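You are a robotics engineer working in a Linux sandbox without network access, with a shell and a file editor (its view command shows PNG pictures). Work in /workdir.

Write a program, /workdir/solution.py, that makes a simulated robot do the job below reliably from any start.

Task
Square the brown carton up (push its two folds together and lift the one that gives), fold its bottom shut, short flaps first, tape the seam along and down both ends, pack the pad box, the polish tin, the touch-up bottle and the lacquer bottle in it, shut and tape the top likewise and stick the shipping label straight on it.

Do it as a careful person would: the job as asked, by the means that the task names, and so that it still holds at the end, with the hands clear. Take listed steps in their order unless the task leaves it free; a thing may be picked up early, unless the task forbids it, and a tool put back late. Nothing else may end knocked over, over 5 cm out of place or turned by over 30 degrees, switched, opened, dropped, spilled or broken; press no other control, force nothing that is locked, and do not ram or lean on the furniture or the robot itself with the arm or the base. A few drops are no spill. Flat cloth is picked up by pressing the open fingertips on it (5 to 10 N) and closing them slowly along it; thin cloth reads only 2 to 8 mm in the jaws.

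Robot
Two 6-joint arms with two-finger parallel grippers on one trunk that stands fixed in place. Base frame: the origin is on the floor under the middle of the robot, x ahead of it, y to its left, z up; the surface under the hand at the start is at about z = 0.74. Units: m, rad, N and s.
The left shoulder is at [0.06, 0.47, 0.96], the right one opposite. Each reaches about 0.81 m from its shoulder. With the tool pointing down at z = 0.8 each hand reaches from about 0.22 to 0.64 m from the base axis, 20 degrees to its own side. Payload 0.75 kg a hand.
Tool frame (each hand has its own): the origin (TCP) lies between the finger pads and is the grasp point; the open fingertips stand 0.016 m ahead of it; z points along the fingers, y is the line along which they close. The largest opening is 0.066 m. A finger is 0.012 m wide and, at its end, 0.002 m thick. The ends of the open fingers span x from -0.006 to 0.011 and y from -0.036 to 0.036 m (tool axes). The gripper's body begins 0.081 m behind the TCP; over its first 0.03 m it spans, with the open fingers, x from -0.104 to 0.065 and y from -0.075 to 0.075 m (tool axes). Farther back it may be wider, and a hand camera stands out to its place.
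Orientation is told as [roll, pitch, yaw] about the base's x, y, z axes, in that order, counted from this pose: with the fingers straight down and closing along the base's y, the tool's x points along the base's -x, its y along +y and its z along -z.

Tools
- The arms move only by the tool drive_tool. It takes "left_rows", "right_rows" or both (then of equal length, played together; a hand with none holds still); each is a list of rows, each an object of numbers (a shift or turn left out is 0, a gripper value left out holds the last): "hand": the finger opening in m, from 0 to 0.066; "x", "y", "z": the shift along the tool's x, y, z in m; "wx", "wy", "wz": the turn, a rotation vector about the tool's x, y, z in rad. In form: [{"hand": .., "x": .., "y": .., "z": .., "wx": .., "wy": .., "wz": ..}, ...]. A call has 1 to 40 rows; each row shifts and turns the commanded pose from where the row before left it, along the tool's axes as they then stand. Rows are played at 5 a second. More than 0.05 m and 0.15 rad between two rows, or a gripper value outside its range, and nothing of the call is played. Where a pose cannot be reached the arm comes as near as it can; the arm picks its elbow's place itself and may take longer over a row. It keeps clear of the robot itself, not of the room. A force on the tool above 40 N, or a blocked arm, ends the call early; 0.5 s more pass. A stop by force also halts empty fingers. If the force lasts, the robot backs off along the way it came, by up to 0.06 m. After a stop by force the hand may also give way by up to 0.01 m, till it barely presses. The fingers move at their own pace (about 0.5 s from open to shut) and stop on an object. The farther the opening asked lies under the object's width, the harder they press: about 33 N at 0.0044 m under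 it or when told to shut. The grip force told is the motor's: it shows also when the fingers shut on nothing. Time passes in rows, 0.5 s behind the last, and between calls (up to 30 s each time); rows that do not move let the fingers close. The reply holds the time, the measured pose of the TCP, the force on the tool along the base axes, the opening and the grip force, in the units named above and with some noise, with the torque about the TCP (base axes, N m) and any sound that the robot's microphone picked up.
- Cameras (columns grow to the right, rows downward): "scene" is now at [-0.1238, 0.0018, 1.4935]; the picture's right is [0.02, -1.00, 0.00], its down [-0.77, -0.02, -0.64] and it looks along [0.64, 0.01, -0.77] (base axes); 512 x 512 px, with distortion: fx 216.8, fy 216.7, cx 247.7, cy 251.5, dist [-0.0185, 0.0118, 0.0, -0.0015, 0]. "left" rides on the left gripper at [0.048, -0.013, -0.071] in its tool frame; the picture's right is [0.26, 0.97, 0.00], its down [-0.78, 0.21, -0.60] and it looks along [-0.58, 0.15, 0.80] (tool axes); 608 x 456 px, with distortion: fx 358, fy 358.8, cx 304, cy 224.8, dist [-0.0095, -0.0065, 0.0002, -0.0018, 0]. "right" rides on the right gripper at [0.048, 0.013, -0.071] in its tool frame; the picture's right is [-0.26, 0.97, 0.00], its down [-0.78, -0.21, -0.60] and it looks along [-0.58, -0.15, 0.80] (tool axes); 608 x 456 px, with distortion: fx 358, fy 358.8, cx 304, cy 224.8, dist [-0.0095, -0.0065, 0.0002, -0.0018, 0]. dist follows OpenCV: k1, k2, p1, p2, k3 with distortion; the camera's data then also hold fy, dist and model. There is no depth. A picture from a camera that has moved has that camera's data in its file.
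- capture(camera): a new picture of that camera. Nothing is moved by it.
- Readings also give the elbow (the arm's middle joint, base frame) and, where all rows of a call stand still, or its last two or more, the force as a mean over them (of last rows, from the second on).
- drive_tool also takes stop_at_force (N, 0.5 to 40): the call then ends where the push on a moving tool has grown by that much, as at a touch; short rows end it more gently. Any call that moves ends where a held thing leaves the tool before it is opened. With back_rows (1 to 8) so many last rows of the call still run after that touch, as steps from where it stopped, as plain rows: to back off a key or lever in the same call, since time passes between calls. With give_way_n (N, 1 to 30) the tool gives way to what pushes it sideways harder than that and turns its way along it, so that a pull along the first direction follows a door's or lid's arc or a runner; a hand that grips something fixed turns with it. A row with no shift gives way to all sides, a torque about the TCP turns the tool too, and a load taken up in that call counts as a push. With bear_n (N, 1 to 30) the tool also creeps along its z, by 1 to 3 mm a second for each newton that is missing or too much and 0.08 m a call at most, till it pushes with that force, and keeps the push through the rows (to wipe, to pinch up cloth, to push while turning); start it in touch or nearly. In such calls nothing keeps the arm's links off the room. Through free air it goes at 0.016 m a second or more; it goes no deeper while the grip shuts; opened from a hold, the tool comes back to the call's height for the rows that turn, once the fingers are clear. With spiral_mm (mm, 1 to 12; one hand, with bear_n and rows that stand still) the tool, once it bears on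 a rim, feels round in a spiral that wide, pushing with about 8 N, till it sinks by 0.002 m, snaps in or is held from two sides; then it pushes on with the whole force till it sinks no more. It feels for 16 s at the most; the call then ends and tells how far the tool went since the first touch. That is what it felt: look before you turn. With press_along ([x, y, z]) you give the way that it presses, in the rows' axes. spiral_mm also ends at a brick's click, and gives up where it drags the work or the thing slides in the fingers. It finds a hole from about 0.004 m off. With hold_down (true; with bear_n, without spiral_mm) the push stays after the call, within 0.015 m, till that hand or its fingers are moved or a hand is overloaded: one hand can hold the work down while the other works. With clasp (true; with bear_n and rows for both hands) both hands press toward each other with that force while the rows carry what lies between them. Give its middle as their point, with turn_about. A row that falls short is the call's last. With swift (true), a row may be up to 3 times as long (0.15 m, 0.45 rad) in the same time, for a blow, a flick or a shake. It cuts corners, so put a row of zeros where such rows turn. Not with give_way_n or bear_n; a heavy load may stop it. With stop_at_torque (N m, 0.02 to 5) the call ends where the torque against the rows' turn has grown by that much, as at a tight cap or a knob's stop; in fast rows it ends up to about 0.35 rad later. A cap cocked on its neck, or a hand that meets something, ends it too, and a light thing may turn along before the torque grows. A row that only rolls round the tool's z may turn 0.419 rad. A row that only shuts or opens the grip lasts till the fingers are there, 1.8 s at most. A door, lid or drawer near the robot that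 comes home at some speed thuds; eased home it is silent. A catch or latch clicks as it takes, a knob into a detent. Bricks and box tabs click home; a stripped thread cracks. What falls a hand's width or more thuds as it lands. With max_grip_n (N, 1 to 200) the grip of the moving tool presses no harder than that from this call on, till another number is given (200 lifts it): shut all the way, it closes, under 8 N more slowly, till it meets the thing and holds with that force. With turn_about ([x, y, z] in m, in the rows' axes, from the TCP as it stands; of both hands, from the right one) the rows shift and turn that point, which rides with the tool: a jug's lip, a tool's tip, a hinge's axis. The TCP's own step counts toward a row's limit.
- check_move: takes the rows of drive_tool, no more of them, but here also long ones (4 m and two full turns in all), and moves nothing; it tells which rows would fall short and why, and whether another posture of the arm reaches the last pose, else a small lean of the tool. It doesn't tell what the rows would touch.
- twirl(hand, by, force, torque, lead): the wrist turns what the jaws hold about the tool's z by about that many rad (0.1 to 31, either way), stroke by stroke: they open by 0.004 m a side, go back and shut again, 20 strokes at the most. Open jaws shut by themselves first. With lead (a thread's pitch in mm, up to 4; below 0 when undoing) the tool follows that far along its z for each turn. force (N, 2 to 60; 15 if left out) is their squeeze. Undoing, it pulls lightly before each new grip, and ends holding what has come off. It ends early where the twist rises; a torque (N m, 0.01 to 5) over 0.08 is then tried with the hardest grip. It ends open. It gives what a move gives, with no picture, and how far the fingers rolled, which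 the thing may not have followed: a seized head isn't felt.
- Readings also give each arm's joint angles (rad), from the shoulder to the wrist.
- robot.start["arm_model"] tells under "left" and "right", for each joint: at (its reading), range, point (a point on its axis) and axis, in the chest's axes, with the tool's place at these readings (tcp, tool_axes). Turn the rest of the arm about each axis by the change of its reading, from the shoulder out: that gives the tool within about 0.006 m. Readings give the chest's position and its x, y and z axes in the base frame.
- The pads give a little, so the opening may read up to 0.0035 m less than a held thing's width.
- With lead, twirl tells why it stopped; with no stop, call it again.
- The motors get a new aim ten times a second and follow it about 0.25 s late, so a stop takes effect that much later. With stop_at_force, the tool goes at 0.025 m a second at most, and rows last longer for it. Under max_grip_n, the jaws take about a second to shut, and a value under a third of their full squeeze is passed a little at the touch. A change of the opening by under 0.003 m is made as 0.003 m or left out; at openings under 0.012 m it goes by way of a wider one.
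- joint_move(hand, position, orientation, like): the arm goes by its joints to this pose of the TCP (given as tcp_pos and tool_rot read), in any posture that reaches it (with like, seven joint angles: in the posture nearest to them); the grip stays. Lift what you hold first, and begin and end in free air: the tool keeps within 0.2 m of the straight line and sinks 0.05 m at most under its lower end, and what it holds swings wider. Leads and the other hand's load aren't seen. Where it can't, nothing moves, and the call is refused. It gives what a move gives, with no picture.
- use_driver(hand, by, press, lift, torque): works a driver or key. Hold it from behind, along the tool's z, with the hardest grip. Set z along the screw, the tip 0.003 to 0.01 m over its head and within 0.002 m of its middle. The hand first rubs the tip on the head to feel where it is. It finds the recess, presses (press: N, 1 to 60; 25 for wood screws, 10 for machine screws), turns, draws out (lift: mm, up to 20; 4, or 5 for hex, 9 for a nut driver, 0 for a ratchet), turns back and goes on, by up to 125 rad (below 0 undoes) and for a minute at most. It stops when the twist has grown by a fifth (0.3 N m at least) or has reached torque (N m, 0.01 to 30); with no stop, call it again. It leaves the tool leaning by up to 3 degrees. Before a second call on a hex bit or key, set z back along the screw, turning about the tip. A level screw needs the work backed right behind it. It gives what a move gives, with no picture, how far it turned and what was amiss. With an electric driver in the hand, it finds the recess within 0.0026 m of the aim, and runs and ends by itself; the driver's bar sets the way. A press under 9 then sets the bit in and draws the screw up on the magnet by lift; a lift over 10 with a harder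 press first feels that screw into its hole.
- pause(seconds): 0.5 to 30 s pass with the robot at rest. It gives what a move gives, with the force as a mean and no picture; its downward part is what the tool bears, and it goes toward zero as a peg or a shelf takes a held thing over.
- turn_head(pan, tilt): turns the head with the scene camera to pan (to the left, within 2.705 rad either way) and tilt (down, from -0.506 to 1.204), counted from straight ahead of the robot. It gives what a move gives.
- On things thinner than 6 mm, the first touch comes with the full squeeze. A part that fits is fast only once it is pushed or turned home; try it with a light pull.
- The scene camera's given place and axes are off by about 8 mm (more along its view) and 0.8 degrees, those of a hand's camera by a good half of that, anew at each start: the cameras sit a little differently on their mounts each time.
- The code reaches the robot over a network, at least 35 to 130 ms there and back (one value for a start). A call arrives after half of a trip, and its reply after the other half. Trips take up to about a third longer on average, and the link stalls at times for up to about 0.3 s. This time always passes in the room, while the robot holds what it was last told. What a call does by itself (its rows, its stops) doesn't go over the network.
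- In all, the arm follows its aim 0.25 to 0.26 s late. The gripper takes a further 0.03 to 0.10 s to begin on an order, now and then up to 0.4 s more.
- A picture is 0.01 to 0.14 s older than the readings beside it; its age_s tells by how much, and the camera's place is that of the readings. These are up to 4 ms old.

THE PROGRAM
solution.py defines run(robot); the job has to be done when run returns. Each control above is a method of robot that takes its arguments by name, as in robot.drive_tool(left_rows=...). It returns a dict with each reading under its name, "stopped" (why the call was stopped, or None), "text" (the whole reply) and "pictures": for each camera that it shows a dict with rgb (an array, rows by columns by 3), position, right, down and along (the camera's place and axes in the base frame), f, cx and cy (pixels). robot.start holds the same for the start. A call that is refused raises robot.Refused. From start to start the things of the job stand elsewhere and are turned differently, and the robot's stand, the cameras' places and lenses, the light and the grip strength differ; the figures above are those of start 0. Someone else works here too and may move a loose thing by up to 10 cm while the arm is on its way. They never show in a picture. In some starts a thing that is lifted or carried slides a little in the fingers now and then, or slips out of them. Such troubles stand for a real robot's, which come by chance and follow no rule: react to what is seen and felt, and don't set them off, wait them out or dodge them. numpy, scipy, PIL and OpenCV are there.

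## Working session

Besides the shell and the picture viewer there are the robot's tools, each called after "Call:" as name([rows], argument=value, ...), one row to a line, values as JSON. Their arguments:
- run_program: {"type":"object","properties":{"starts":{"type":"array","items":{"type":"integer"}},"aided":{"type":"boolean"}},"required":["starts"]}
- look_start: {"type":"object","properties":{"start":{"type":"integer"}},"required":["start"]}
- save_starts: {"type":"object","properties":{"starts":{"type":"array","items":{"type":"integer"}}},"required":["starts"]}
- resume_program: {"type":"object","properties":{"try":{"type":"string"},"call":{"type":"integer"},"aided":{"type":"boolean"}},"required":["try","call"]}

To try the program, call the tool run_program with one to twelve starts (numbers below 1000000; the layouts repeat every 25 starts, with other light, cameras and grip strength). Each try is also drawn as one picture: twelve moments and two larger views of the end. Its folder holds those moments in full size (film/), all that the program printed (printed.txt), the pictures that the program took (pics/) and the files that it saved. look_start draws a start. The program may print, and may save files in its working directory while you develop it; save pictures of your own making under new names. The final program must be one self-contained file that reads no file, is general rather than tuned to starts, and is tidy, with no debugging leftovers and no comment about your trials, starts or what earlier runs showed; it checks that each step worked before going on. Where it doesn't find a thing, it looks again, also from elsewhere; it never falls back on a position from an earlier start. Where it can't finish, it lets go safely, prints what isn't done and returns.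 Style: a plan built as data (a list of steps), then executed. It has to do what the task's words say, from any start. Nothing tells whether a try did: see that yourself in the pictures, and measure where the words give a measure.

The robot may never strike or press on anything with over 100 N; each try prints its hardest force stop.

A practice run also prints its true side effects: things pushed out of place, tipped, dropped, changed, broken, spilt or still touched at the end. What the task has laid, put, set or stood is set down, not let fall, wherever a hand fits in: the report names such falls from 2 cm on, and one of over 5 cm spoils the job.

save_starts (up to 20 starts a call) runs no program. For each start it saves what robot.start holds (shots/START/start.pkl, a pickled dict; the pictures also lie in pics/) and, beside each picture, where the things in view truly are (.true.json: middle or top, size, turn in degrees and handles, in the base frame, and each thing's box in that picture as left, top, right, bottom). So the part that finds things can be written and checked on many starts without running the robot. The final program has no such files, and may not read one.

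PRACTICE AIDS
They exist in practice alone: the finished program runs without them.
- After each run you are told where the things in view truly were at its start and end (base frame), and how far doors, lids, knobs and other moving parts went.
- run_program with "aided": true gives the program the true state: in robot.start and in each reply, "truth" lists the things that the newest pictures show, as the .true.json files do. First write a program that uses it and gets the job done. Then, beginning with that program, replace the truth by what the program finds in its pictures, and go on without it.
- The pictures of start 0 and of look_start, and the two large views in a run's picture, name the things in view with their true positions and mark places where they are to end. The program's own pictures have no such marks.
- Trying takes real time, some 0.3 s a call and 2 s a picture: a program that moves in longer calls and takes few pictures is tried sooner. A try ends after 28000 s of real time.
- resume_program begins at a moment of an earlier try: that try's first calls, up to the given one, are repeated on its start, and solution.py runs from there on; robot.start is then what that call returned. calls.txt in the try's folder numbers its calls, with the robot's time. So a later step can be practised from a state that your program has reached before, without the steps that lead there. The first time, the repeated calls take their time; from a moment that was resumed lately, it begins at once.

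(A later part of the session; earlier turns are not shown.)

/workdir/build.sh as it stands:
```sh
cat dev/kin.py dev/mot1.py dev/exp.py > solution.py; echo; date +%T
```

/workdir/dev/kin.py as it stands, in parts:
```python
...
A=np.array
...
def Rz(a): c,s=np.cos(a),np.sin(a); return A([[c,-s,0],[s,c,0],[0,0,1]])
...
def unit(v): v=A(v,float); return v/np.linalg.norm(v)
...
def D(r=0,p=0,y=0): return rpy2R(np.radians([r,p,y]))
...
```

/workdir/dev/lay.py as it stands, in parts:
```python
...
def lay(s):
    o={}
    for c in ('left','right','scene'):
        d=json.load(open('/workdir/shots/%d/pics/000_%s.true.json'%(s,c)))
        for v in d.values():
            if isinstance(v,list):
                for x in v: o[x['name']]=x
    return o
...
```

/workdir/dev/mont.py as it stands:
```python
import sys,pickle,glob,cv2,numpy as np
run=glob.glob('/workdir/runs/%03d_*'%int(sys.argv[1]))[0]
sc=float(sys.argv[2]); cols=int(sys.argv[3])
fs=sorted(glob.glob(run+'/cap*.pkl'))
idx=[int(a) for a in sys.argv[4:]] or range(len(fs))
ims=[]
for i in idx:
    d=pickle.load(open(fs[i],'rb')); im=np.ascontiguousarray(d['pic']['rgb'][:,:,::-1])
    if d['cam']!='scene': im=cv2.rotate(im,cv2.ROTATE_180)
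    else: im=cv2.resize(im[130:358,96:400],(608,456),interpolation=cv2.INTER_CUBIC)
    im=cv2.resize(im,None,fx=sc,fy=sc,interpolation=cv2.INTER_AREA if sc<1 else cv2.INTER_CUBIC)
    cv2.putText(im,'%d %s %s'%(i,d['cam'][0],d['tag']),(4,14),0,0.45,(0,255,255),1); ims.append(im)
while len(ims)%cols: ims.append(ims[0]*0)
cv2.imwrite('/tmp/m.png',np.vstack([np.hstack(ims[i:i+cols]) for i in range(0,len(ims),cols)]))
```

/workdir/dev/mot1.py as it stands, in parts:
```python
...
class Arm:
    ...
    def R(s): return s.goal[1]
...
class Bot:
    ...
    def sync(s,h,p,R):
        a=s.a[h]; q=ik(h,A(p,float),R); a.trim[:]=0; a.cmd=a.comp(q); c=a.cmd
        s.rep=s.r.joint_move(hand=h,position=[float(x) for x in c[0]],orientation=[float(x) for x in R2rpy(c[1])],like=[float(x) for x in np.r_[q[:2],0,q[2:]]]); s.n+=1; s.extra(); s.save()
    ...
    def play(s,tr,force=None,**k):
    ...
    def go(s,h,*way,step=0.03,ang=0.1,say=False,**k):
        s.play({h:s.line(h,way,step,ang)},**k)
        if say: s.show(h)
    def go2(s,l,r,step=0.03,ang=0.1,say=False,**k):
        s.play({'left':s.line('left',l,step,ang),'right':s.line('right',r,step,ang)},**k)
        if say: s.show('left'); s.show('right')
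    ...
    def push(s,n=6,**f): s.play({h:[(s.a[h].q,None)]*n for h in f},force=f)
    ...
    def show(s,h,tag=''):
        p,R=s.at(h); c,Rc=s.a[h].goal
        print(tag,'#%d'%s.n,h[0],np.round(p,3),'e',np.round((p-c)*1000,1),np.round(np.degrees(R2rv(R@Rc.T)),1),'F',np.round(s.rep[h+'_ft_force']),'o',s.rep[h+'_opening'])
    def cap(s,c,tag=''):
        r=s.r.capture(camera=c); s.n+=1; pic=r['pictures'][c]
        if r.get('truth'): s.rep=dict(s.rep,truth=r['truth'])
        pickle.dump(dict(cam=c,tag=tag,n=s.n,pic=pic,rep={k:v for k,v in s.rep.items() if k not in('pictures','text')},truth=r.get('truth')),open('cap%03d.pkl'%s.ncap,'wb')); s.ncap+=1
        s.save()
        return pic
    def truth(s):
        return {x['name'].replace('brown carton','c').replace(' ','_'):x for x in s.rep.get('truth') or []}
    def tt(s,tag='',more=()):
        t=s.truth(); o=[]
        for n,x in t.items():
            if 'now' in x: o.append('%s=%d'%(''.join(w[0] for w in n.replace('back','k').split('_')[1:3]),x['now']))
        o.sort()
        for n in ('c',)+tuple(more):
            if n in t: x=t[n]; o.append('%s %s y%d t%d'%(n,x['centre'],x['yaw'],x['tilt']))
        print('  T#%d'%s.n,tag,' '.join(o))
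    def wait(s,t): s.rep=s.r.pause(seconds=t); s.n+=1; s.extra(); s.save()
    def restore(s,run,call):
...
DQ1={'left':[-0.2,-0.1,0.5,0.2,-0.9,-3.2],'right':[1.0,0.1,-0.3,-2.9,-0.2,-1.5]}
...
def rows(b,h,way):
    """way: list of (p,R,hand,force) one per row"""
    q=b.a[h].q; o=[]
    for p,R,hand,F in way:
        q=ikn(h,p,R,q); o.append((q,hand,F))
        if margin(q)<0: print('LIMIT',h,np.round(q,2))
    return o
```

```bash
cd /workdir
cat > dev/exp.py <<'E'
TIP=A([-0.004,0,0.016])
def run(robot):
    b=Bot(robot,DQ1)
    b.sync('left',[0.33,0.3,0.95],D(0,0,-45)); b.sync('right',[0.33,-0.2,0.95],D(0,0,45))
    for eL,eR,F in [(70,65,15),(70,80,15),(70,95,15),(90,95,15),(70,110,15),(50,95,15),(70,80,25),(70,95,8),(70,65,8),(90,65,15)]:
        b.cap('scene'); c=b.truth()['c']; yaw=c['yaw']+90; Rc=Rz(np.radians(yaw)); o=A(c['centre']); o[2]=0
        RL=Rc@D(0,eL-90,-90); RR=Rc@D(0,eR-90,90); s=Rc[:,1]; up=A([0,0,1.])
        def low(R): return -min((R@[x,0,0.016])[2] for x in (-0.005,0.007))
        l=o+s*0.101-RL@TIP; l[2]=0.7395+low(RL); r=o-s*0.241-RR@TIP; r[2]=0.742+low(RR)
        b.go2([(l+s*0.008+up*0.03,RL),(l+s*0.008+up*0.01,RL)],[(r-s*0.008+up*0.03,RR),(r-s*0.008+up*0.01,RR)])
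        b.go2([(l+s*0.006+up*0.002,RL),(l+up*0.002,RL),(l,RL)],[(r-s*0.008,RR),(r,RR)],step=0.005)
        b.push(left=-s*F,right=s*F); b.tt('eL%d eR%d F%d push'%(eL,eR,F))
        for dz in (0.008,0.025):
            b.go('right',(r+up*dz+s*(0.14-np.sqrt(0.14**2-dz*dz)),RR),step=0.003); b.tt(' dz %g'%dz)
        b.go('right',(r,RR),step=0.005); b.push(left=[0,0,0],right=[0,0,0])
        b.go2([(l+s*0.008+up*0.003,RL),(l+s*0.008+up*0.03,RL)],[(r-s*0.01,RR),(r-s*0.01+up*0.03,RR)]); b.tt(' free')
E
python - <<'E'
s=open('/workdir/dev/mot1.py').read()
s=s.replace("if 'now' in x: o.append","if 'now' in x and (abs(x['now'])>1.5 or 'wall' in n) and 'back_wall' not in n: o.append")
open('/workdir/dev/mot1.py','w').write(s)
E
sh build.sh
```

```text
06:42:45
```

Call:
run_program(starts=[1], aided=true)

```text
start 1: the program ran to its end; ended at 136 s after 92 calls; force stops 0; side effects: none; picture: runs/025_start1/film.png
truly, at the start (base frame, m): brown carton middle [0.363, 0.145, 0.742], turned -90.0 degrees; pad box middle [0.604, 0.056, 0.754], turned 46.0 degrees; brown carton inside top [0.318, 0.145, 0.813], turned -90.0 degrees; polish tin middle [0.437, -0.235, 0.753], turned 12.0 degrees; touch-up bottle middle [0.598, -0.302, 0.777], turned -30.0 degrees; lacquer bottle middle [0.612, -0.198, 0.777], turned -174.0 degrees; shipping label middle [0.576, 0.24, 0.815], turned -90.0 degrees; brown carton back wall middle [0.363, 0.005, 0.751], turned to 178.0 degrees (shut 90.0, open 0.0); brown carton back bottom flap middle [0.277, 0.005, 0.751], turned to 0.0 degrees (shut 90.0, open 0.0); brown carton left bottom flap middle [0.28, 0.175, 0.748], turned to 0.0 degrees (shut 90.0, open 0.0); brown carton back top flap middle [0.449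, 0.005, 0.751], turned to 0.0 degrees (shut 90.0, open 0.0); brown carton left wall middle [0.363, 0.175, 0.748], turned to 2.0 degrees (shut 90.0, open 0.0); brown carton front bottom flap middle [0.277, 0.145, 0.742], turned to 0.0 degrees (shut 90.0, open 0.0); brown carton left top flap middle [0.445, 0.175, 0.748], turned to 0.0 degrees (shut 90.0, open 0.0); brown carton front top flap middle [0.449, 0.145, 0.742], turned to 0.0 degrees (shut 90.0, open 0.0); red tape gun middle [0.406, 0.384, 0.769], turned 2.0 degrees
truly, at the end (base frame, m): brown carton middle [0.373, 0.19, 0.742], turned -94.0 degrees; pad box middle [0.604, 0.056, 0.754], turned 46.0 degrees; brown carton inside top [0.328, 0.194, 0.813], turned -94.0 degrees; polish tin middle [0.437, -0.235, 0.753], turned 12.0 degrees; touch-up bottle middle [0.598, -0.302, 0.777], turned -30.0 degrees; lacquer bottle middle [0.612, -0.198, 0.777], turned -174.0 degrees; shipping label middle [0.576, 0.24, 0.815], turned -90.0 degrees; brown carton left wall middle [0.375, 0.22, 0.748], turned to 2.0 degrees (shut 90.0, open 0.0); brown carton right wall middle [0.361, 0.02, 0.744], turned to 2.0 degrees (shut 90.0, open 0.0); red tape gun middle [0.409, 0.381, 0.769], turned -1.0 degrees; brown carton left bottom flap middle [0.293, 0.226, 0.748], turned to -0.1 degrees (shut 90.0, open 0.0); brown carton back wall middle [0.363, 0.051, 0.751], turned to 178.0 degrees (shut 90.0, open 0.0); brown carton left top flap middle [0.457, 0.214, 0.748], turned to -0.0 degrees (shut 90.0, open 0.0); brown carton right top flap middle [0.443, 0.015, 0.744], turned to 0.1 degrees (shut 90.0, open 0.0); brown carton right bottom flap middle [0.278, 0.027, 0.744], turned to 0.4 degrees (shut 90.0, open 0.0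); brown carton front bottom flap middle [0.287, 0.197, 0.742], turned to 0.3 degrees (shut 90.0, open 0.0)
truly, parts that move: brown carton back wall turns from 90 (shut) to 0 (open) degrees: 178 at the start, 169.7 to 178 on the way, 178 at the end; brown carton back bottom flap turns from 90 (shut) to 0 (open) degrees: 0 at the start, 0 to 0 on the way, -0 at the end; brown carton left bottom flap turns from 90 (shut) to 0 (open) degrees: 0 at the start, -0.1 to 0 on the way, -0.1 at the end; brown carton back top flap turns from 90 (shut) to 0 (open) degrees: 0 at the start, 0 to 0 on the way, 0 at the end; brown carton left wall turns from 90 (shut) to 0 (open) degrees: 2 at the start, 2 to 10.3 on the way, 2 at the end; brown carton front bottom flap turns from 90 (shut) to 0 (open) degrees: 0 at the start, 0 to 0.5 on the way, 0.3 at the end; brown carton left top flap turns from 90 (shut) to 0 (open) degrees: 0 at the start, 0 to 0 on the way, -0 at the end; brown carton front top flap turns from 90 (shut) to 0 (open) degrees: 0 at the start, 0 to 0.3 on the way, 0.3 at the end
  T#6 eL70 eR65 F15 push lw=2 c [0.362, 0.145, 0.742] y-90 t0
  T#7  dz 0.008 lw=3 c [0.362, 0.145, 0.742] y-90 t0
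  T#8  dz 0.025 lw=10 c [0.362, 0.145, 0.742] y-90 t0
  T#11  free lw=2 c [0.362, 0.144, 0.742] y-90 t0
  T#15 eL70 eR80 F15 push lw=2 c [0.362, 0.145, 0.742] y-90 t0
  T#16  dz 0.008 lw=2 c [0.362, 0.146, 0.743] y-90 t1
  T#17  dz 0.025 lw=2 c [0.363, 0.146, 0.749] y-90 t4
  T#20  free lw=2 c [0.363, 0.144, 0.742] y-90 t0
  T#24 eL70 eR95 F15 push lw=2 c [0.363, 0.147, 0.742] y-90 t0
  T#25  dz 0.008 lw=2 c [0.363, 0.147, 0.743] y-90 t0
  T#26  dz 0.025 lw=2 c [0.363, 0.147, 0.747] y-90 t3
  T#29  free lw=2 c [0.365, 0.147, 0.742] y-90 t0
  T#33 eL90 eR95 F15 push lw=2 c [0.366, 0.149, 0.742] y-90 t0
  T#34  dz 0.008 lw=2 c [0.366, 0.149, 0.743] y-90 t1
  T#35  dz 0.025 lw=2 c [0.367, 0.15, 0.748] y-90 t3
  T#38  free lw=2 c [0.368, 0.148, 0.742] y-90 t0
  T#42 eL70 eR110 F15 push lw=2 c [0.368, 0.153, 0.742] y-90 t0
  T#43  dz 0.008 lw=2 c [0.368, 0.152, 0.742] y-90 t0
  T#44  dz 0.025 lw=2 c [0.369, 0.153, 0.748] y-89 t3
  T#47  free lw=2 c [0.37, 0.152, 0.742] y-90 t0
  T#51 eL50 eR95 F15 push lw=2 c [0.37, 0.186, 0.742] y-94 t0
  T#52  dz 0.008 lw=2 c [0.37, 0.188, 0.742] y-94 t0
  T#53  dz 0.025 lw=2 c [0.37, 0.188, 0.742] y-94 t0
  T#56  free lw=2 c [0.37, 0.188, 0.742] y-94 t0
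  T#60 eL70 eR80 F25 push lw=2 c [0.37, 0.19, 0.742] y-94 t0
  T#61  dz 0.008 lw=2 c [0.37, 0.19, 0.743] y-94 t0
  T#62  dz 0.025 lw=2 c [0.369, 0.19, 0.743] y-94 t1
  T#65  free lw=2 c [0.371, 0.189, 0.742] y-94 t0
  T#69 eL70 eR95 F8 push lw=2 c [0.371, 0.192, 0.742] y-94 t0
  T#70  dz 0.008 lw=2 c [0.371, 0.191, 0.743] y-94 t0
  T#71  dz 0.025 lw=2 c [0.371, 0.191, 0.748] y-94 t3
  T#74  free lw=2 c [0.37, 0.191, 0.742] y-94 t0
  T#78 eL70 eR65 F8 push lw=2 c [0.371, 0.192, 0.742] y-94 t0
  T#79  dz 0.008 lw=2 c [0.371, 0.191, 0.743] y-94 t1
  T#80  dz 0.025 lw=2 c [0.371, 0.191, 0.748] y-94 t3
  T#83  free lw=2 c [0.372, 0.191, 0.742] y-94 t0
  T#87 eL90 eR65 F15 push lw=2 c [0.373, 0.191, 0.742] y-94 t0
  T#88  dz 0.008 lw=2 c [0.373, 0.191, 0.743] y-94 t1
  T#89  dz 0.025 lw=2 c [0.373, 0.191, 0.747] y-94 t3
  T#92  free lw=2 c [0.373, 0.19, 0.742] y-94 t0
```

```bash
cd /workdir; python - <<'E'
import sys; sys.path.insert(0,'dev')
from lay import lay
print([ (s,lay(s).get('brown carton left wall',{}).get('now')) for s in range(25)])
E
python dev/mont.py 18 1 1 0; python - <<'E'
import pickle,cv2,numpy as np
ims=[]
for f,box in (('runs/018_start1/cap000.pkl',(380,260,500,380)),('runs/005_start1/cap010.pkl',(60,60,240,180)),('runs/005_start1/cap010.pkl',(200,180,380,300)),('runs/005_start1/cap010.pkl',(380,290,560,410))):
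    d=pickle.load(open('/workdir/'+f,'rb')); im=cv2.rotate(np.ascontiguousarray(d['pic']['rgb'][:,:,::-1]),cv2.ROTATE_180)
    x0,y0,x1,y1=box; im=cv2.resize(im[y0:y1,x0:x1],(600,400) if x1-x0>150 else (400,400),interpolation=cv2.INTER_CUBIC); im=(255*(im/255.)**0.6).astype(np.uint8)
    ims.append(np.pad(im,((0,0),(0,600-im.shape[1]),(0,0))))
cv2.imwrite('/tmp/m.png',np.vstack([np.hstack(ims[:2]),np.hstack(ims[2:])]))
E
```

```text
[(0, 2.0), (1, 2.0), (2, 2.0), (3, 2.0), (4, 2.0), (5, 2.0), (6, 2.0), (7, 2.0), (8, 2.0), (9, 2.0), (10, 2.0), (11, 2.0), (12, 2.0), (13, 2.0), (14, 2.0), (15, 2.0), (16, 2.0), (17, 2.0), (18, 2.0), (19, 2.0), (20, 2.0), (21, 2.0), (22, 2.0), (23, 2.0), (24, 2.0)]
```

View /tmp/m.png

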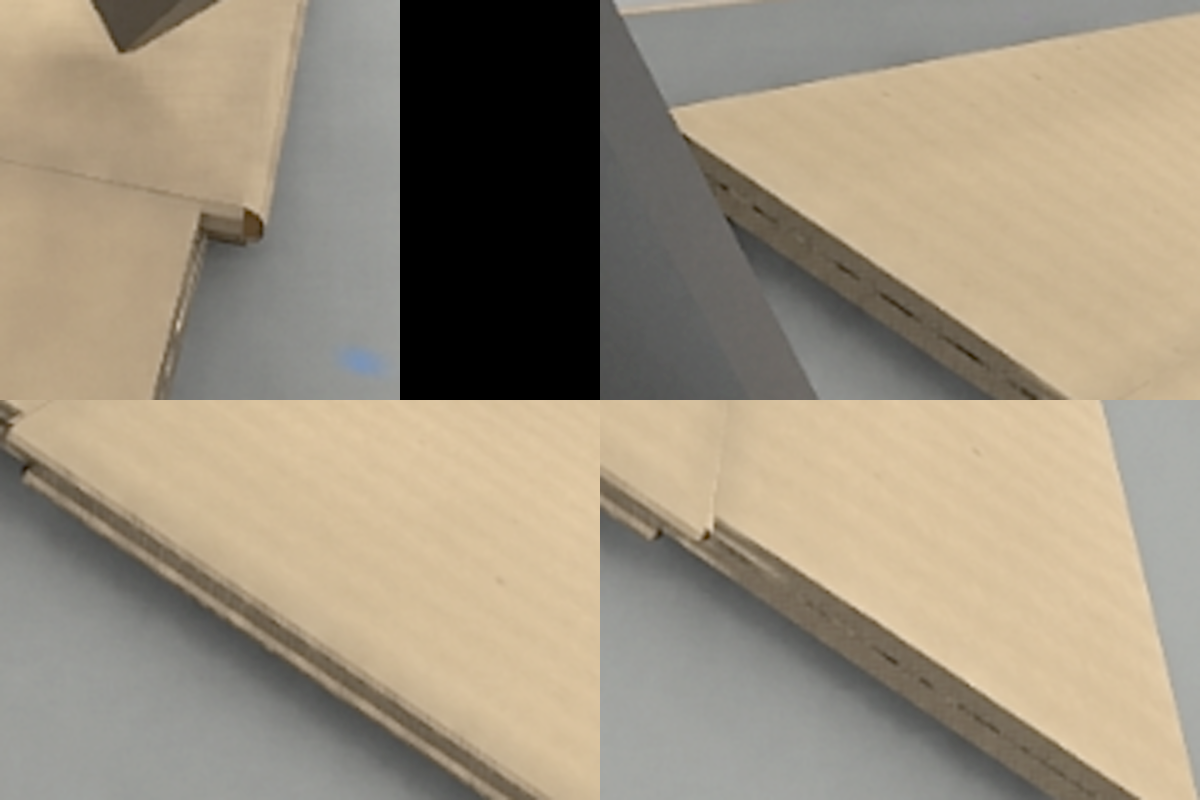

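```bash
cd /workdir
cat > dev/exp.py <<'E'
X=0.363; TIP=A([-0.005,0,0.016]); M=0.35
def W(v): return A([X,v[0],v[1]])
def V(v): return A([0,v[0],v[1]])
def geo(sB,th,psi=0,dL=0.0,dR=0.0,rest=2,F=None,out=0,more=1.0,eL=None,eR=None):
    eL=eL or np.interp(th,[25,70],[70,43]); RL=D(0,eL-90,-90); e=eR or np.interp(th,[8,40],[65,90]); RR=D(0,e-90,90); e=np.radians(e)
    t,ps=np.radians([th,psi]); f=t-ps; B=A([sB,0.743]); Aa=B+0.2*A([np.cos(ps),np.sin(ps)]); w=A([-np.cos(f),np.sin(f)]); n=A([np.sin(f),np.cos(f)]); C=B+0.14*w
    c=C-[0.003,-0.0005]; r=c-dR*A([-np.cos(e),np.sin(e)])-[out,0]
    l=Aa+dL*w+0.003*n if dL else A([Aa[0]+0.003,0.739+0.012*np.cos(np.radians(eL))])
    d=unit(l-c); lever=max((0.2*np.sin(t)*(0.14-dL))/np.linalg.norm(l-c),1e-3)
    if F is None: F=(M/lever+more)*np.clip((th-rest)/42,0,1)
    return (W(l)-RL@TIP,RL,None,-F*V(d)),(W(r)-RR@TIP,RR,None,F*V(d))
def sweep(b,states,tag):
    b.play({'left':rows(b,'left',[s[0] for s in states]),'right':rows(b,'right',[s[1] for s in states])}); b.show('left'); b.show('right'); b.cap('scene',tag); b.tt(tag)
def run(robot):
    b=Bot(robot,DQ1); sB=-0.015
    b.sync('left',[0.33,0.3,0.95],D(0,0,-45)); b.sync('right',[0.33,-0.2,0.95],D(0,0,45))
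    R1=D(0,-20,-90)
    b.go('left',([X,0.262,0.85],R1),([X,0.262,0.78],R1)); b.go('left',([X,0.262,0.758],R1),step=0.006); b.go('left',([X,0.196,0.758],R1),step=0.008)
    l,r=geo(sB,2); RL=l[1]; RR=r[1]; r0=r[0]
    b.go2([l[:2]],[(r0+[0,-0.015,0.08],RR),(r0+[0,-0.015,0.02],RR)],step=0.025)
    b.go('right',(r0+[0,-0.015,0.0],RR),(r0,RR),step=0.006)
    sweep(b,[geo(sB,2,F=f) for f in np.linspace(0,20,8)],'push')
    FF=lambda t:np.interp(t,[3,10,20,30,45,58,88],[20,18,10,7,6,5.5,4])
    sweep(b,[geo(sB,t,F=FF(t)) for t in np.r_[3,4,5,6,8,10,np.arange(13,30,3)]],'28')
    sweep(b,[geo(sB,t,F=FF(t)) for t in np.arange(31,62,3)],'61')
    sweep(b,[geo(sB,t,F=FF(t)) for t in np.arange(64,89,3)],'88')
    sweep(b,[geo(sB,t,rest=36,eL=43,eR=90) for t in np.arange(85,50,-3)],'52')
    sweep(b,[geo(sB,t,rest=36,eL=43,eR=90,out=np.interp(t,[25,40],[0.02,0])) for t in np.arange(49,24,-3)],'rest')
    b.wait(5); b.tt()
E
sh build.sh
```

```text
06:49:40
```

Call:
run_program(starts=[1], aided=true)

```text
start 1: the program ran to its end; ended at 38 s after 20 calls; force stops 0; side effects: none; picture: runs/026_start1/film.png
truly, at the start (base frame, m): brown carton middle [0.363, 0.145, 0.742], turned -90.0 degrees; pad box middle [0.604, 0.056, 0.754], turned 46.0 degrees; brown carton inside top [0.318, 0.145, 0.813], turned -90.0 degrees; polish tin middle [0.437, -0.235, 0.753], turned 12.0 degrees; touch-up bottle middle [0.598, -0.302, 0.777], turned -30.0 degrees; lacquer bottle middle [0.612, -0.198, 0.777], turned -174.0 degrees; shipping label middle [0.576, 0.24, 0.815], turned -90.0 degrees; brown carton back wall middle [0.363, 0.005, 0.751], turned to 178.0 degrees (shut 90.0, open 0.0); brown carton back bottom flap middle [0.277, 0.005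, 0.751], turned to 0.0 degrees (shut 90.0, open 0.0); brown carton left bottom flap middle [0.28, 0.175, 0.748], turned to 0.0 degrees (shut 90.0, open 0.0); brown carton back top flap middle [0.449, 0.005, 0.751], turned to 0.0 degrees (shut 90.0, open 0.0); brown carton left wall middle [0.363, 0.175, 0.748], turned to 2.0 degrees (shut 90.0, open 0.0); brown carton front bottom flap middle [0.277, 0.145, 0.742], turned to 0.0 degrees (shut 90.0, open 0.0); brown carton left top flap middle [0.445, 0.175, 0.748], turned to 0.0 degrees (shut 90.0, open 0.0); brown carton front top flap middle [0.449, 0.145, 0.742], turned to 0.0 degrees (shut 90.0, open 0.0); red tape gun middle [0.406, 0.384, 0.769], turned 2.0 degrees
truly, at the end (base frame, m): brown carton middle [0.36, 0.085, 0.742], turned -90.0 degrees; pad box middle [0.604, 0.056, 0.754], turned 46.0 degrees; brown carton inside top [0.316, 0.085, 0.813], turned -90.0 degrees; polish tin middle [0.437, -0.235, 0.753], turned 12.0 degrees; lacquer bottle middle [0.612, -0.198, 0.777], turned -174.0 degrees; shipping label middle [0.576, 0.24, 0.815], turned -90.0 degrees; brown carton left wall middle [0.36, 0.129, 0.785], turned to 34.9 degrees (shut 90.0, open 0.0); brown carton right wall middle [0.36, -0.074, 0.782], turned to 34.9 degrees (shut 90.0, open 0.0); brown carton left bottom flap middle [0.278, 0.129, 0.785], turned to 0.0 degrees (shut 90.0, open 0.0); brown carton left top flap middle [0.443, 0.128, 0.785], turned to 0.0 degrees (shut 90.0, open 0.0); brown carton right top flap middle [0.442, -0.074, 0.782], turned to -0.0 degrees (shut 90.0, open 0.0); brown carton right bottom flap middle [0.277, -0.073, 0.782], turned to -0.0 degrees (shut 90.0, open 0.0); brown carton back wall middle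 [0.36, -0.03, 0.826], turned to 145.1 degrees (shut 90.0, open 0.0); brown carton front bottom flap middle [0.274, 0.085, 0.742], turned to 0.1 degrees (shut 90.0, open 0.0); brown carton front top flap middle [0.447, 0.085, 0.742], turned to 0.0 degrees (shut 90.0, open 0.0); brown carton back top flap middle [0.446, -0.03, 0.826], turned to 0.0 degrees (shut 90.0, open 0.0)
truly, parts that move: brown carton back wall turns from 90 (shut) to 0 (open) degrees: 178 at the start, 91.4 to 178 on the way, 145.1 at the end; brown carton back bottom flap turns from 90 (shut) to 0 (open) degrees: 0 at the start, 0 to 0 on the way, 0 at the end; brown carton left bottom flap turns from 90 (shut) to 0 (open) degrees: 0 at the start, 0 to 0 on the way, 0 at the end; brown carton back top flap turns from 90 (shut) to 0 (open) degrees: 0 at the start, 0 to 0 on the way, 0 at the end; brown carton left wall turns from 90 (shut) to 0 (open) degrees: 2 at the start, 2 to 88.6 on the way, 34.9 at the end; brown carton front bottom flap turns from 90 (shut) to 0 (open) degrees: 0 at the start, 0 to 0.1 on the way, 0.1 at the end; brown carton left top flap turns from 90 (shut) to 0 (open) degrees: 0 at the start, 0 to 0 on the way, 0 at the end; brown carton front top flap turns from 90 (shut) to 0 (open) degrees: 0 at the start, 0 to 0 on the way, 0 at the end
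 #8 l [0.362 0.195 0.757] e [-1.1 -2.8  0.8] [-0.2  0.   0.6] F [-1. 20.  7.] o 0.066
 #8 r [ 0.359 -0.163  0.761] e [-4.2  6.5  0.7] [ 0.2  0.1 -0.1] F [ -2. -20.   6.] o 0.066
  T#9 push lw=2 c [0.362, 0.087, 0.742] y-90 t0
 #10 l [0.362 0.196 0.758] e [-0.8 -2.4  1.1] [0.1 0.  0.3] F [2. 5. 6.] o 0.066
 #10 r [ 0.364 -0.151  0.823] e [ 1.1 -2.1 -1.1] [ 0.2 -0.2 -0.6] F [ -3. -12.  -5.] o 0.066
  T#11 28 lw=9 c [0.362, 0.088, 0.754] y-90 t7
 #12 l [0.36  0.199 0.758] e [-2.9 -3.1  2.2] [-0.2  0.5  0.1] F [2. 3. 3.] o 0.066
 #12 r [ 0.363 -0.09   0.882] e [ 0.4  1.1 -0.4] [ 0.3 -0.3 -0.2] F [-10. -15.   2.] o 0.066
  T#13 61 lw=60 c [0.36, 0.085, 0.744] y-90 t1
 #14 l [0.36  0.201 0.757] e [-2.7 -2.5  1.9] [-0.4  0.3  0.1] F [-1.  2.  4.] o 0.066
 #14 r [ 0.363 -0.026  0.901] e [-0.5  1.5  1.9] [ 0.3 -0.5 -0.3] F [-11. -17.  -0.] o 0.066
  T#15 88 lw=88 c [0.36, 0.085, 0.745] y-90 t2
 #16 l [0.36  0.201 0.757] e [-2.9 -2.6  1.9] [-0.4  0.3 -0. ] F [-3.  0.  5.] o 0.066
 #16 r [ 0.362 -0.106  0.87 ] e [-1.3  3.1  0.4] [ 0.4 -0.3  0.4] F [10. 13. -3.] o 0.066
  T#17 52 lw=52 c [0.359, 0.086, 0.744] y-90 t1
 #18 l [0.36  0.201 0.757] e [-2.8 -2.4  1.8] [-0.4  0.3 -0.1] F [-1.  2.  8.] o 0.066
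 #18 r [ 0.365 -0.169  0.821] e [2.  0.7 2. ] [ 0.  -0.1  0.3] F [10. 10. -5.] o 0.066
  T#19 rest lw=34 c [0.36, 0.085, 0.742] y-90 t0
  T#20  lw=34 c [0.36, 0.085, 0.742] y-90 t0
```

```bash
cd /workdir
sed -n '1,/^def run/p' dev/exp.py | head -n -1 > dev/sq.py
echo 'cat dev/kin.py dev/mot1.py dev/sq.py dev/exp.py > solution.py; echo; date +%T' > build.sh
cat > dev/exp.py <<'E'
def run(robot):
    b=Bot(robot,DQ1); sB=-0.015; b.restore('026',15)
    def back(lo,tag):
        st=[geo(sB,t,rest=lo+12,eL=43,eR=90,out=np.interp(t,[lo,lo+12],[0.012,0])) for t in np.arange(85,lo-1,-3)]
        b.play({'left':rows(b,'left',[s[0] for s in st]),'right':rows(b,'right',[s[1] for s in st])}); b.tt(tag)
    def fwd(lo,hi,tag):
        st=[geo(sB,t,rest=lo+12,eL=43,eR=90,dR=0.008,out=np.interp(t,[lo,lo+12],[0.012,0])) for t in np.arange(lo,hi+1,3)]
        b.play({'left':rows(b,'left',[s[0] for s in st]),'right':rows(b,'right',[s[1] for s in st])}); b.tt(tag)
    b.wait(30); b.tt('held 30'); back(28,'rest'); b.wait(20); b.tt('20s later')
    for i in range(3):
        fwd(28,88,'up'); back(28,'rest')
E
sh build.sh
```

```text
06:51:05
```

Call:
resume_program(try="026_start1", call=15, aided=true)

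```text
start 1: the program ran to its end; ended at 111 s after 9 calls; force stops 0; side effects: none; picture: runs/027_start1/film.png
truly, at the start (base frame, m): brown carton middle [0.363, 0.145, 0.742], turned -90.0 degrees; pad box middle [0.604, 0.056, 0.754], turned 46.0 degrees; brown carton inside top [0.318, 0.145, 0.813], turned -90.0 degrees; polish tin middle [0.437, -0.235, 0.753], turned 12.0 degrees; touch-up bottle middle [0.598, -0.302, 0.777], turned -30.0 degrees; lacquer bottle middle [0.612, -0.198, 0.777], turned -174.0 degrees; shipping label middle [0.576, 0.24, 0.815], turned -90.0 degrees; brown carton back wall middle [0.363, 0.005, 0.751], turned to 178.0 degrees (shut 90.0, open 0.0); brown carton back bottom flap middle [0.277, 0.005, 0.751], turned to 0.0 degrees (shut 90.0, open 0.0); brown carton left bottom flap middle [0.28, 0.175, 0.748], turned to 0.0 degrees (shut 90.0, open 0.0); brown carton back top flap middle [0.449, 0.005, 0.751], turned to 0.0 degrees (shut 90.0, open 0.0); brown carton left wall middle [0.363, 0.175, 0.748], turned to 2.0 degrees (shut 90.0, open 0.0); brown carton front bottom flap middle [0.277, 0.145, 0.742], turned to 0.0 degrees (shut 90.0, open 0.0); brown carton left top flap middle [0.445, 0.175, 0.748], turned to 0.0 degrees (shut 90.0, open 0.0); brown carton front top flap middle [0.449, 0.145, 0.742], turned to 0.0 degrees (shut 90.0, open 0.0); red tape gun middle [0.406, 0.384, 0.769], turned 2.0 degrees
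truly, at the end (base frame, m): brown carton middle [0.355, 0.083, 0.742], turned -89.0 degrees; pad box middle [0.604, 0.056, 0.754], turned 46.0 degrees; brown carton inside top [0.31, 0.083, 0.813], turned -89.0 degrees; polish tin middle [0.437, -0.235, 0.753], turned 12.0 degrees; lacquer bottle middle [0.612, -0.198, 0.777], turned -174.0 degrees; shipping label middle [0.576, 0.24, 0.815], turned -90.0 degrees; brown carton left wall middle [0.354, 0.135, 0.794], turned to 44.5 degrees (shut 90.0, open 0.0); brown carton right wall middle [0.356, -0.068, 0.792], turned to 44.5 degrees (shut 90.0, open 0.0); brown carton left top flap middle [0.437, 0.136, 0.794], turned to 0.0 degrees (shut 90.0, open 0.0); brown carton left bottom flap middle [0.272, 0.134, 0.794], turned to 0.0 degrees (shut 90.0, open 0.0); brown carton right top flap middle [0.439, -0.067, 0.791], turned to -0.0 degrees (shut 90.0, open 0.0); brown carton right bottom flap middle [0.274, -0.068, 0.791], turned to -0.0 degrees (shut 90.0, open 0.0); brown carton front top flap middle [0.441, 0.084, 0.742], turned to 0.0 degrees (shut 90.0, open 0.0); brown carton back wall middle [0.356, -0.016, 0.844], turned to 135.5 degrees (shut 90.0, open 0.0); brown carton front bottom flap middle [0.269, 0.083, 0.742], turned to 0.1 degrees (shut 90.0, open 0.0); brown carton back top flap middle [0.442, -0.015, 0.844], turned to 0.0 degrees (shut 90.0, open 0.0)
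truly, parts that move: brown carton back wall turns from 90 (shut) to 0 (open) degrees: 178 at the start, 89.4 to 178 on the way, 135.5 at the end; brown carton back bottom flap turns from 90 (shut) to 0 (open) degrees: 0 at the start, 0 to 0 on the way, 0 at the end; brown carton left bottom flap turns from 90 (shut) to 0 (open) degrees: 0 at the start, 0 to 0 on the way, 0 at the end; brown carton back top flap turns from 90 (shut) to 0 (open) degrees: 0 at the start, 0 to 0 on the way, 0 at the end; brown carton left wall turns from 90 (shut) to 0 (open) degrees: 2 at the start, 2 to 90.6 on the way, 44.5 at the end; brown carton front bottom flap turns from 90 (shut) to 0 (open) degrees: 0 at the start, 0 to 0.1 on the way, 0.1 at the end; brown carton left top flap turns from 90 (shut) to 0 (open) degrees: 0 at the start, 0 to 0 on the way, 0 at the end; brown carton front top flap turns from 90 (shut) to 0 (open) degrees: 0 at the start, 0 to 0 on the way, 0 at the end
  T#16 held 30 lw=89 c [0.36, 0.085, 0.745] y-90 t2
  T#17 rest lw=43 c [0.359, 0.085, 0.742] y-90 t0
  T#18 20s later lw=43 c [0.359, 0.085, 0.742] y-90 t0
  T#19 up lw=89 c [0.358, 0.084, 0.742] y-90 t0
  T#20 rest lw=44 c [0.357, 0.084, 0.742] y-89 t0
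  T#21 up lw=90 c [0.357, 0.083, 0.742] y-90 t0
  T#22 rest lw=44 c [0.357, 0.085, 0.742] y-90 t0
  T#23 up lw=89 c [0.356, 0.084, 0.742] y-90 t0
  T#24 rest lw=44 c [0.355, 0.083, 0.742] y-89 t0
```

```bash
cd /workdir
cat > dev/exp.py <<'E'
def run(robot):
    global M
    b=Bot(robot,DQ1); sB=-0.017; b.restore('027',24); M=0.25
    def g(t,**k): return geo(sB,t,psi=max(0,t-85),dL=0.03,dR=0.015,eL=40,eR=90,rest=44,more=0.5,**k)
    l,r=g(44,out=0.01)
    b.go2([(b.L.p+[0,0.01,0.02],l[1]),(l[0]+[0,0.008,0.008],l[1]),l[:2]],[r[:2]],step=0.01)
    sweep(b,[g(t) for t in np.arange(44,87,3)],'86')
    sweep(b,[g(t) for t in np.arange(89,111,3)],'110')
    sweep(b,[g(t) for t in np.arange(113,132,3)],'131')
    b.wait(20); b.tt()
    sweep(b,[geo(sB,t,psi=max(0,t-85),dL=0.03,dR=0.015,eL=40,eR=90,rest=70,more=0.5,out=np.interp(t,[55,70],[0.01,0])) for t in np.arange(128,52,-3)],'rest')
E
sh build.sh
```

```text
06:54:00
```

Call:
resume_program(try="027_start1", call=24, aided=true)

```text
start 1: the program ran to its end; ended at 148 s after 10 calls; force stops 0; side effects: parcel left is still touched; picture: runs/028_start1/film.png
truly, at the start (base frame, m): brown carton middle [0.363, 0.145, 0.742], turned -90.0 degrees; pad box middle [0.604, 0.056, 0.754], turned 46.0 degrees; brown carton inside top [0.318, 0.145, 0.813], turned -90.0 degrees; polish tin middle [0.437, -0.235, 0.753], turned 12.0 degrees; touch-up bottle middle [0.598, -0.302, 0.777], turned -30.0 degrees; lacquer bottle middle [0.612, -0.198, 0.777], turned -174.0 degrees; shipping label middle [0.576, 0.24, 0.815], turned -90.0 degrees; brown carton back wall middle [0.363, 0.005, 0.751], turned to 178.0 degrees (shut 90.0, open 0.0); brown carton back bottom flap middle [0.277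, 0.005, 0.751], turned to 0.0 degrees (shut 90.0, open 0.0); brown carton left bottom flap middle [0.28, 0.175, 0.748], turned to 0.0 degrees (shut 90.0, open 0.0); brown carton back top flap middle [0.449, 0.005, 0.751], turned to 0.0 degrees (shut 90.0, open 0.0); brown carton left wall middle [0.363, 0.175, 0.748], turned to 2.0 degrees (shut 90.0, open 0.0); brown carton front bottom flap middle [0.277, 0.145, 0.742], turned to 0.0 degrees (shut 90.0, open 0.0); brown carton left top flap middle [0.445, 0.175, 0.748], turned to 0.0 degrees (shut 90.0, open 0.0); brown carton front top flap middle [0.449, 0.145, 0.742], turned to 0.0 degrees (shut 90.0, open 0.0); red tape gun middle [0.406, 0.384, 0.769], turned 2.0 degrees
truly, at the end (base frame, m): brown carton middle [0.364, 0.135, 0.742], turned -90.0 degrees; pad box middle [0.604, 0.056, 0.754], turned 46.0 degrees; brown carton inside top [0.32, 0.135, 0.813], turned -90.0 degrees; polish tin middle [0.437, -0.235, 0.753], turned 12.0 degrees; touch-up bottle middle [0.598, -0.302, 0.777], turned -30.0 degrees; shipping label middle [0.576, 0.24, 0.815], turned -90.0 degrees; brown carton left wall middle [0.364, 0.167, 0.76], turned to 11.5 degrees (shut 90.0, open 0.0); brown carton left top flap middle [0.447, 0.167, 0.76], turned to 0.0 degrees (shut 90.0, open 0.0); brown carton left bottom flap middle [0.282, 0.167, 0.76], turned to 0.0 degrees (shut 90.0, open 0.0); brown carton front top flap middle [0.451, 0.135, 0.742], turned to 0.2 degrees (shut 90.0, open 0.0); brown carton front bottom flap middle [0.278, 0.136, 0.742], turned to 0.1 degrees (shut 90.0, open 0.0); brown carton right wall middle [0.363, -0.034, 0.756], turned to 11.5 degrees (shut 90.0, open 0.0); brown carton back wall middle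 [0.363, -0.002, 0.774], turned to 168.5 degrees (shut 90.0, open 0.0); brown carton right bottom flap middle [0.281, -0.033, 0.756], turned to -0.0 degrees (shut 90.0, open 0.0); brown carton right top flap middle [0.446, -0.034, 0.756], turned to -0.0 degrees (shut 90.0, open 0.0); brown carton back bottom flap middle [0.277, -0.001, 0.774], turned to 0.0 degrees (shut 90.0, open 0.0)
truly, parts that move: brown carton back wall turns from 90 (shut) to 0 (open) degrees: 178 at the start, 89.4 to 178 on the way, 168.5 at the end; brown carton back bottom flap turns from 90 (shut) to 0 (open) degrees: 0 at the start, 0 to 0 on the way, 0 at the end; brown carton left bottom flap turns from 90 (shut) to 0 (open) degrees: 0 at the start, 0 to 0 on the way, 0 at the end; brown carton back top flap turns from 90 (shut) to 0 (open) degrees: 0 at the start, 0 to 0 on the way, 0 at the end; brown carton left wall turns from 90 (shut) to 0 (open) degrees: 2 at the start, 2 to 90.6 on the way, 11.5 at the end; brown carton front bottom flap turns from 90 (shut) to 0 (open) degrees: 0 at the start, 0 to 0.1 on the way, 0.1 at the end; brown carton left top flap turns from 90 (shut) to 0 (open) degrees: 0 at the start, 0 to 0 on the way, 0 at the end; brown carton front top flap turns from 90 (shut) to 0 (open) degrees: 0 at the start, 0 to 0.2 on the way, 0.2 at the end
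 #26 l [0.367 0.202 0.783] e [3.8 2.9 0.1] [-0.1 -0.6  0.7] F [ 7.  2. -9.] o 0.066
 #26 r [ 0.366 -0.039  0.892] e [ 2.6 -1.3  8.1] [ 0.5 -0.7  0.2] F [ -9. -15.   6.] o 0.066
  T#27 86 lw=82 rw=82 c [0.358, 0.088, 0.742] y-89 t0
 #28 l [0.372 0.189 0.864] e [9.3 9.4 0.1] [-0.  -0.7  1.2] F [-0. 12. -6.] o 0.066
 #28 r [ 0.367 -0.041  0.89 ] e [ 3.7 -4.3  6.1] [-0.2 -0.4  0.6] F [ -4. -12.  10.] o 0.066
  T#29 110 lw=81 rw=81 c [0.359, 0.087, 0.742] y-89 t0
 #30 l [0.359 0.134 0.925] e [-4.  -3.7  1.4] [-0.2  0.  -0.8] F [ 2.  0. -7.] o 0.066
 #30 r [ 0.356 -0.031  0.886] e [-7.2  6.5  2.3] [ 0.4 -0.3  1.1] F [-2. -3.  3.] o 0.066
  T#31 131 lw=44 rw=44 c [0.361, 0.142, 0.742] y-90 t0
  T#32  lw=44 rw=44 c [0.361, 0.142, 0.742] y-90 t0
 #33 l [0.365 0.184 0.776] e [2.4 1.4 1.1] [ 0.2 -0.   0.4] F [-6.  5.  7.] o 0.066
 #33 r [ 0.364 -0.119  0.857] e [1.1 0.2 1. ] [ 0.1 -0.1  0.1] F [11. 13. -2.] o 0.066
  T#34 rest lw=11 rw=11 c [0.364, 0.135, 0.742] y-90 t0
```

```bash
cd /workdir; cat > dev/exp.py <<'E'
def run(robot):
    b=Bot(robot,DQ1); sB=-0.017; b.restore('027',24); M=0.25; X=0.356
    RR=D(10,0,0); RL=D(0,-25,-90)
    def C(t): t=np.radians(t); return A([X,sB-0.14*np.cos(t),0.743+0.14*np.sin(t)])
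    def force(t,rest,Fz):
        m=M/0.14*np.clip((t-rest)/45,0,1.6); t=np.radians(t)
        Fy=(m+Fz*np.cos(t))/np.sin(t)
        return A([0,Fy,-Fz])
    def right(t,Fz):
        return C(t)+[0,0.061,0.003]-RR@[0,0.033,0.016],RR,None,force(t,44,Fz)
    def left(t,Fz):
        F=force(t,44,Fz)
        if F[1]<0: F=A([0,0,-M/0.14*1.5/abs(np.cos(np.radians(t)))])
        return C(t)+[0,0.16,0.003]-RL@[0.007,0,0.016],RL,None,F
    r=right(44,0)
    b.go('right',(b.Rt.p+[0,-0.01,0.08],b.Rt.R),(r[0]+[0,-0.01,0.04],RR)); b.go('right',(r[0]+[0,-0.01,0.003],RR),r[:2],step=0.006); b.tt()
    ts=np.arange(44,84,3); rr=[right(t,np.interp(t,[44,50,70,83],[0,2,3,7])) for t in ts]
    b.play({'right':rows(b,'right',rr),'left':[(b.L.q,None,A([0,-r[3][1]*0.6,0])) for r in rr]}); b.show('right'); b.cap('scene'); b.tt(83)
    b.go('left',(b.L.p+[0,0.02,0.02],b.L.R),([X,0.25,0.95],b.L.R),force=dict(left=[0,0,0])); b.tt('left away')
    b.play({'right':rows(b,'right',[right(t,8) for t in np.arange(85,101,3)])}); b.show('right'); b.cap('scene'); b.tt(100)
    l=left(100,0); b.go('left',(l[0]+[0,0,0.04],RL),(l[0]+[0,0,0.005],RL)); b.go('left',l[:2],force=dict(left=[0,0,-6])); b.show('left')
    b.go2([l[:2]],[(b.Rt.p+[0,-0.005,0.01],RR),(b.Rt.p+[0,-0.1,0.08],RR)],step=0.015,force=dict(right=[0,0,0],left=left(100,8)[3])); b.tt('right away')
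    for t0,t1 in ((103,131),(133,156),(158,177)):
        b.play({'left':rows(b,'left',[left(t,7) for t in np.arange(t0,t1,3)])}); b.show('left'); b.cap('scene'); b.tt(t1)
E
sh build.sh
```

```text
06:57:39
```

Call:
resume_program(try="027_start1", call=24, aided=true)

```text
start 1: the program ran to its end; ended at 138 s after 16 calls; force stops 1, the hardest at 46 N; side effects: parcel back is still touched; parcel right is still touched; picture: runs/029_start1/film.png
truly, at the start (base frame, m): brown carton middle [0.363, 0.145, 0.742], turned -90.0 degrees; pad box middle [0.604, 0.056, 0.754], turned 46.0 degrees; brown carton inside top [0.318, 0.145, 0.813], turned -90.0 degrees; polish tin middle [0.437, -0.235, 0.753], turned 12.0 degrees; touch-up bottle middle [0.598, -0.302, 0.777], turned -30.0 degrees; lacquer bottle middle [0.612, -0.198, 0.777], turned -174.0 degrees; shipping label middle [0.576, 0.24, 0.815], turned -90.0 degrees; brown carton back wall middle [0.363, 0.005, 0.751], turned to 178.0 degrees (shut 90.0, open 0.0); brown carton back bottom flap middle [0.277, 0.005, 0.751], turned to 0.0 degrees (shut 90.0, open 0.0); brown carton left bottom flap middle [0.28, 0.175, 0.748], turned to 0.0 degrees (shut 90.0, open 0.0); brown carton back top flap middle [0.449, 0.005, 0.751], turned to 0.0 degrees (shut 90.0, open 0.0); brown carton left wall middle [0.363, 0.175, 0.748], turned to 2.0 degrees (shut 90.0, open 0.0); brown carton front bottom flap middle [0.277, 0.145, 0.742], turned to 0.0 degrees (shut 90.0, open 0.0); brown carton left top flap middle [0.445, 0.175, 0.748], turned to 0.0 degrees (shut 90.0, open 0.0); brown carton front top flap middle [0.449, 0.145, 0.742], turned to 0.0 degrees (shut 90.0,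 open 0.0); red tape gun middle [0.406, 0.384, 0.769], turned 2.0 degrees
truly, at the end (base frame, m): brown carton middle [0.357, 0.119, 0.845], turned 57.0 degrees; pad box middle [0.604, 0.056, 0.754], turned 46.0 degrees; brown carton inside top [0.312, 0.191, 0.843], turned 57.0 degrees; polish tin middle [0.437, -0.235, 0.753], turned 12.0 degrees; touch-up bottle middle [0.598, -0.302, 0.777], turned -30.0 degrees; lacquer bottle middle [0.612, -0.198, 0.777], turned -174.0 degrees; brown carton back wall middle [0.358, 0.263, 0.844], turned to 92.2 degrees (shut 90.0, open 0.0); brown carton back bottom flap middle [0.271, 0.264, 0.847], turned to 0.0 degrees (shut 90.0, open 0.0); brown carton left wall middle [0.355, 0.188, 0.743], turned to 87.8 degrees (shut 90.0, open 0.0); brown carton left top flap middle [0.437, 0.187, 0.742], turned to 1.6 degrees (shut 90.0, open 0.0); red tape gun middle [0.406, 0.384, 0.769], turned 2.0 degrees; brown carton right wall middle [0.36, 0.195, 0.946], turned to 87.8 degrees (shut 90.0, open 0.0); brown carton left bottom flap middle [0.272, 0.188, 0.745], turned to -0.0 degrees (shut 90.0, open 0.0); brown carton right top flap middle [0.442, 0.195, 0.944], turned to 0.0 degrees (shut 90.0, open 0.0); brown carton front top flap middle [0.443, 0.119, 0.843], turned to 0.0 degrees (shut 90.0, open 0.0); brown carton right bottom flap middle [0.277, 0.196, 0.948], turned to 0.0 degrees (shut 90.0, open 0.0)
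truly, parts that move: brown carton back wall turns from 90 (shut) to 0 (open) degrees: 178 at the start, 53.4 to 178 on the way, 92.2 at the end; brown carton back bottom flap turns from 90 (shut) to 0 (open) degrees: 0 at the start, 0 to 0 on the way, 0 at the end; brown carton left bottom flap turns from 90 (shut) to 0 (open) degrees: 0 at the start, 0 to 0 on the way, -0 at the end; brown carton back top flap turns from 90 (shut) to 0 (open) degrees: 0 at the start, 0 to 0 on the way, 0 at the end; brown carton left wall turns from 90 (shut) to 0 (open) degrees: 2 at the start, 2 to 126.6 on the way, 87.8 at the end; brown carton front bottom flap turns from 90 (shut) to 0 (open) degrees: 0 at the start, 0 to 0.1 on the way, 0.1 at the end; brown carton left top flap turns from 90 (shut) to 0 (open) degrees: 0 at the start, 0 to 1.6 on the way, 1.6 at the end; brown carton front top flap turns from 90 (shut) to 0 (open) degrees: 0 at the start, 0 to 0 on the way, 0 at the end
  T#26  lw=42 rw=42 c [0.355, 0.085, 0.742] y-89 t0
 #27 r [ 0.355 -0.009  0.897] e [-0.7 -0.5  2.3] [ 0.4 -0.   0. ] F [ -8. -15.   5.] o 0.066
  T#28 83 lw=81 rw=81 c [0.355, 0.084, 0.742] y-90 t0
  T#29 left away lw=82 rw=82 c [0.355, 0.084, 0.742] y-90 t0
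 #30 r [0.355 0.033 0.896] e [-1.   0.2  2.5] [ 0.4 -0.1 -0. ] F [ -9. -13.   7.] o 0.066
  T#31 100 lw=100 rw=100 c [0.355, 0.084, 0.742] y-90 t0
 #33 l [0.355 0.168 0.902] e [-0.8 -0.1  0.4] [-0.2  0.1 -0.1] F [-2.  3. 10.] o 0.066
  T#34 right away lw=100 rw=100 c [0.355, 0.084, 0.742] y-90 t0
 #35 l [0.356 0.232 0.874] e [ 0.4 -1.   3.5] [-0.2 -0.3 -0.1] F [2. 1. 6.] o 0.066
  T#36 131 lw=126 rw=126 c [0.356, 0.084, 0.747] y-90 t3
 #37 l [0.355 0.269 0.825] e [-1.4 -0.3 -0.2] [0.3 0.1 0. ] F [ 1. -1.  5.] o 0.066
  T#38 156 lw=99 rw=99 c [0.355, 0.109, 0.842] y-90 t80
   > 39 stopped in row 5 (left hand): the force on the tool passed its limit at 46 N (the readings are from after the stop); the commanded pose is now the measured one
 #39 l [0.368 0.274 0.819] e [0. 0. 0.] [0. 0. 0.] F [-2.  2.  4.] o 0.066
  T#40 177 lt=1 lw=87 rw=87 c [0.357, 0.119, 0.845] y57 t92
```

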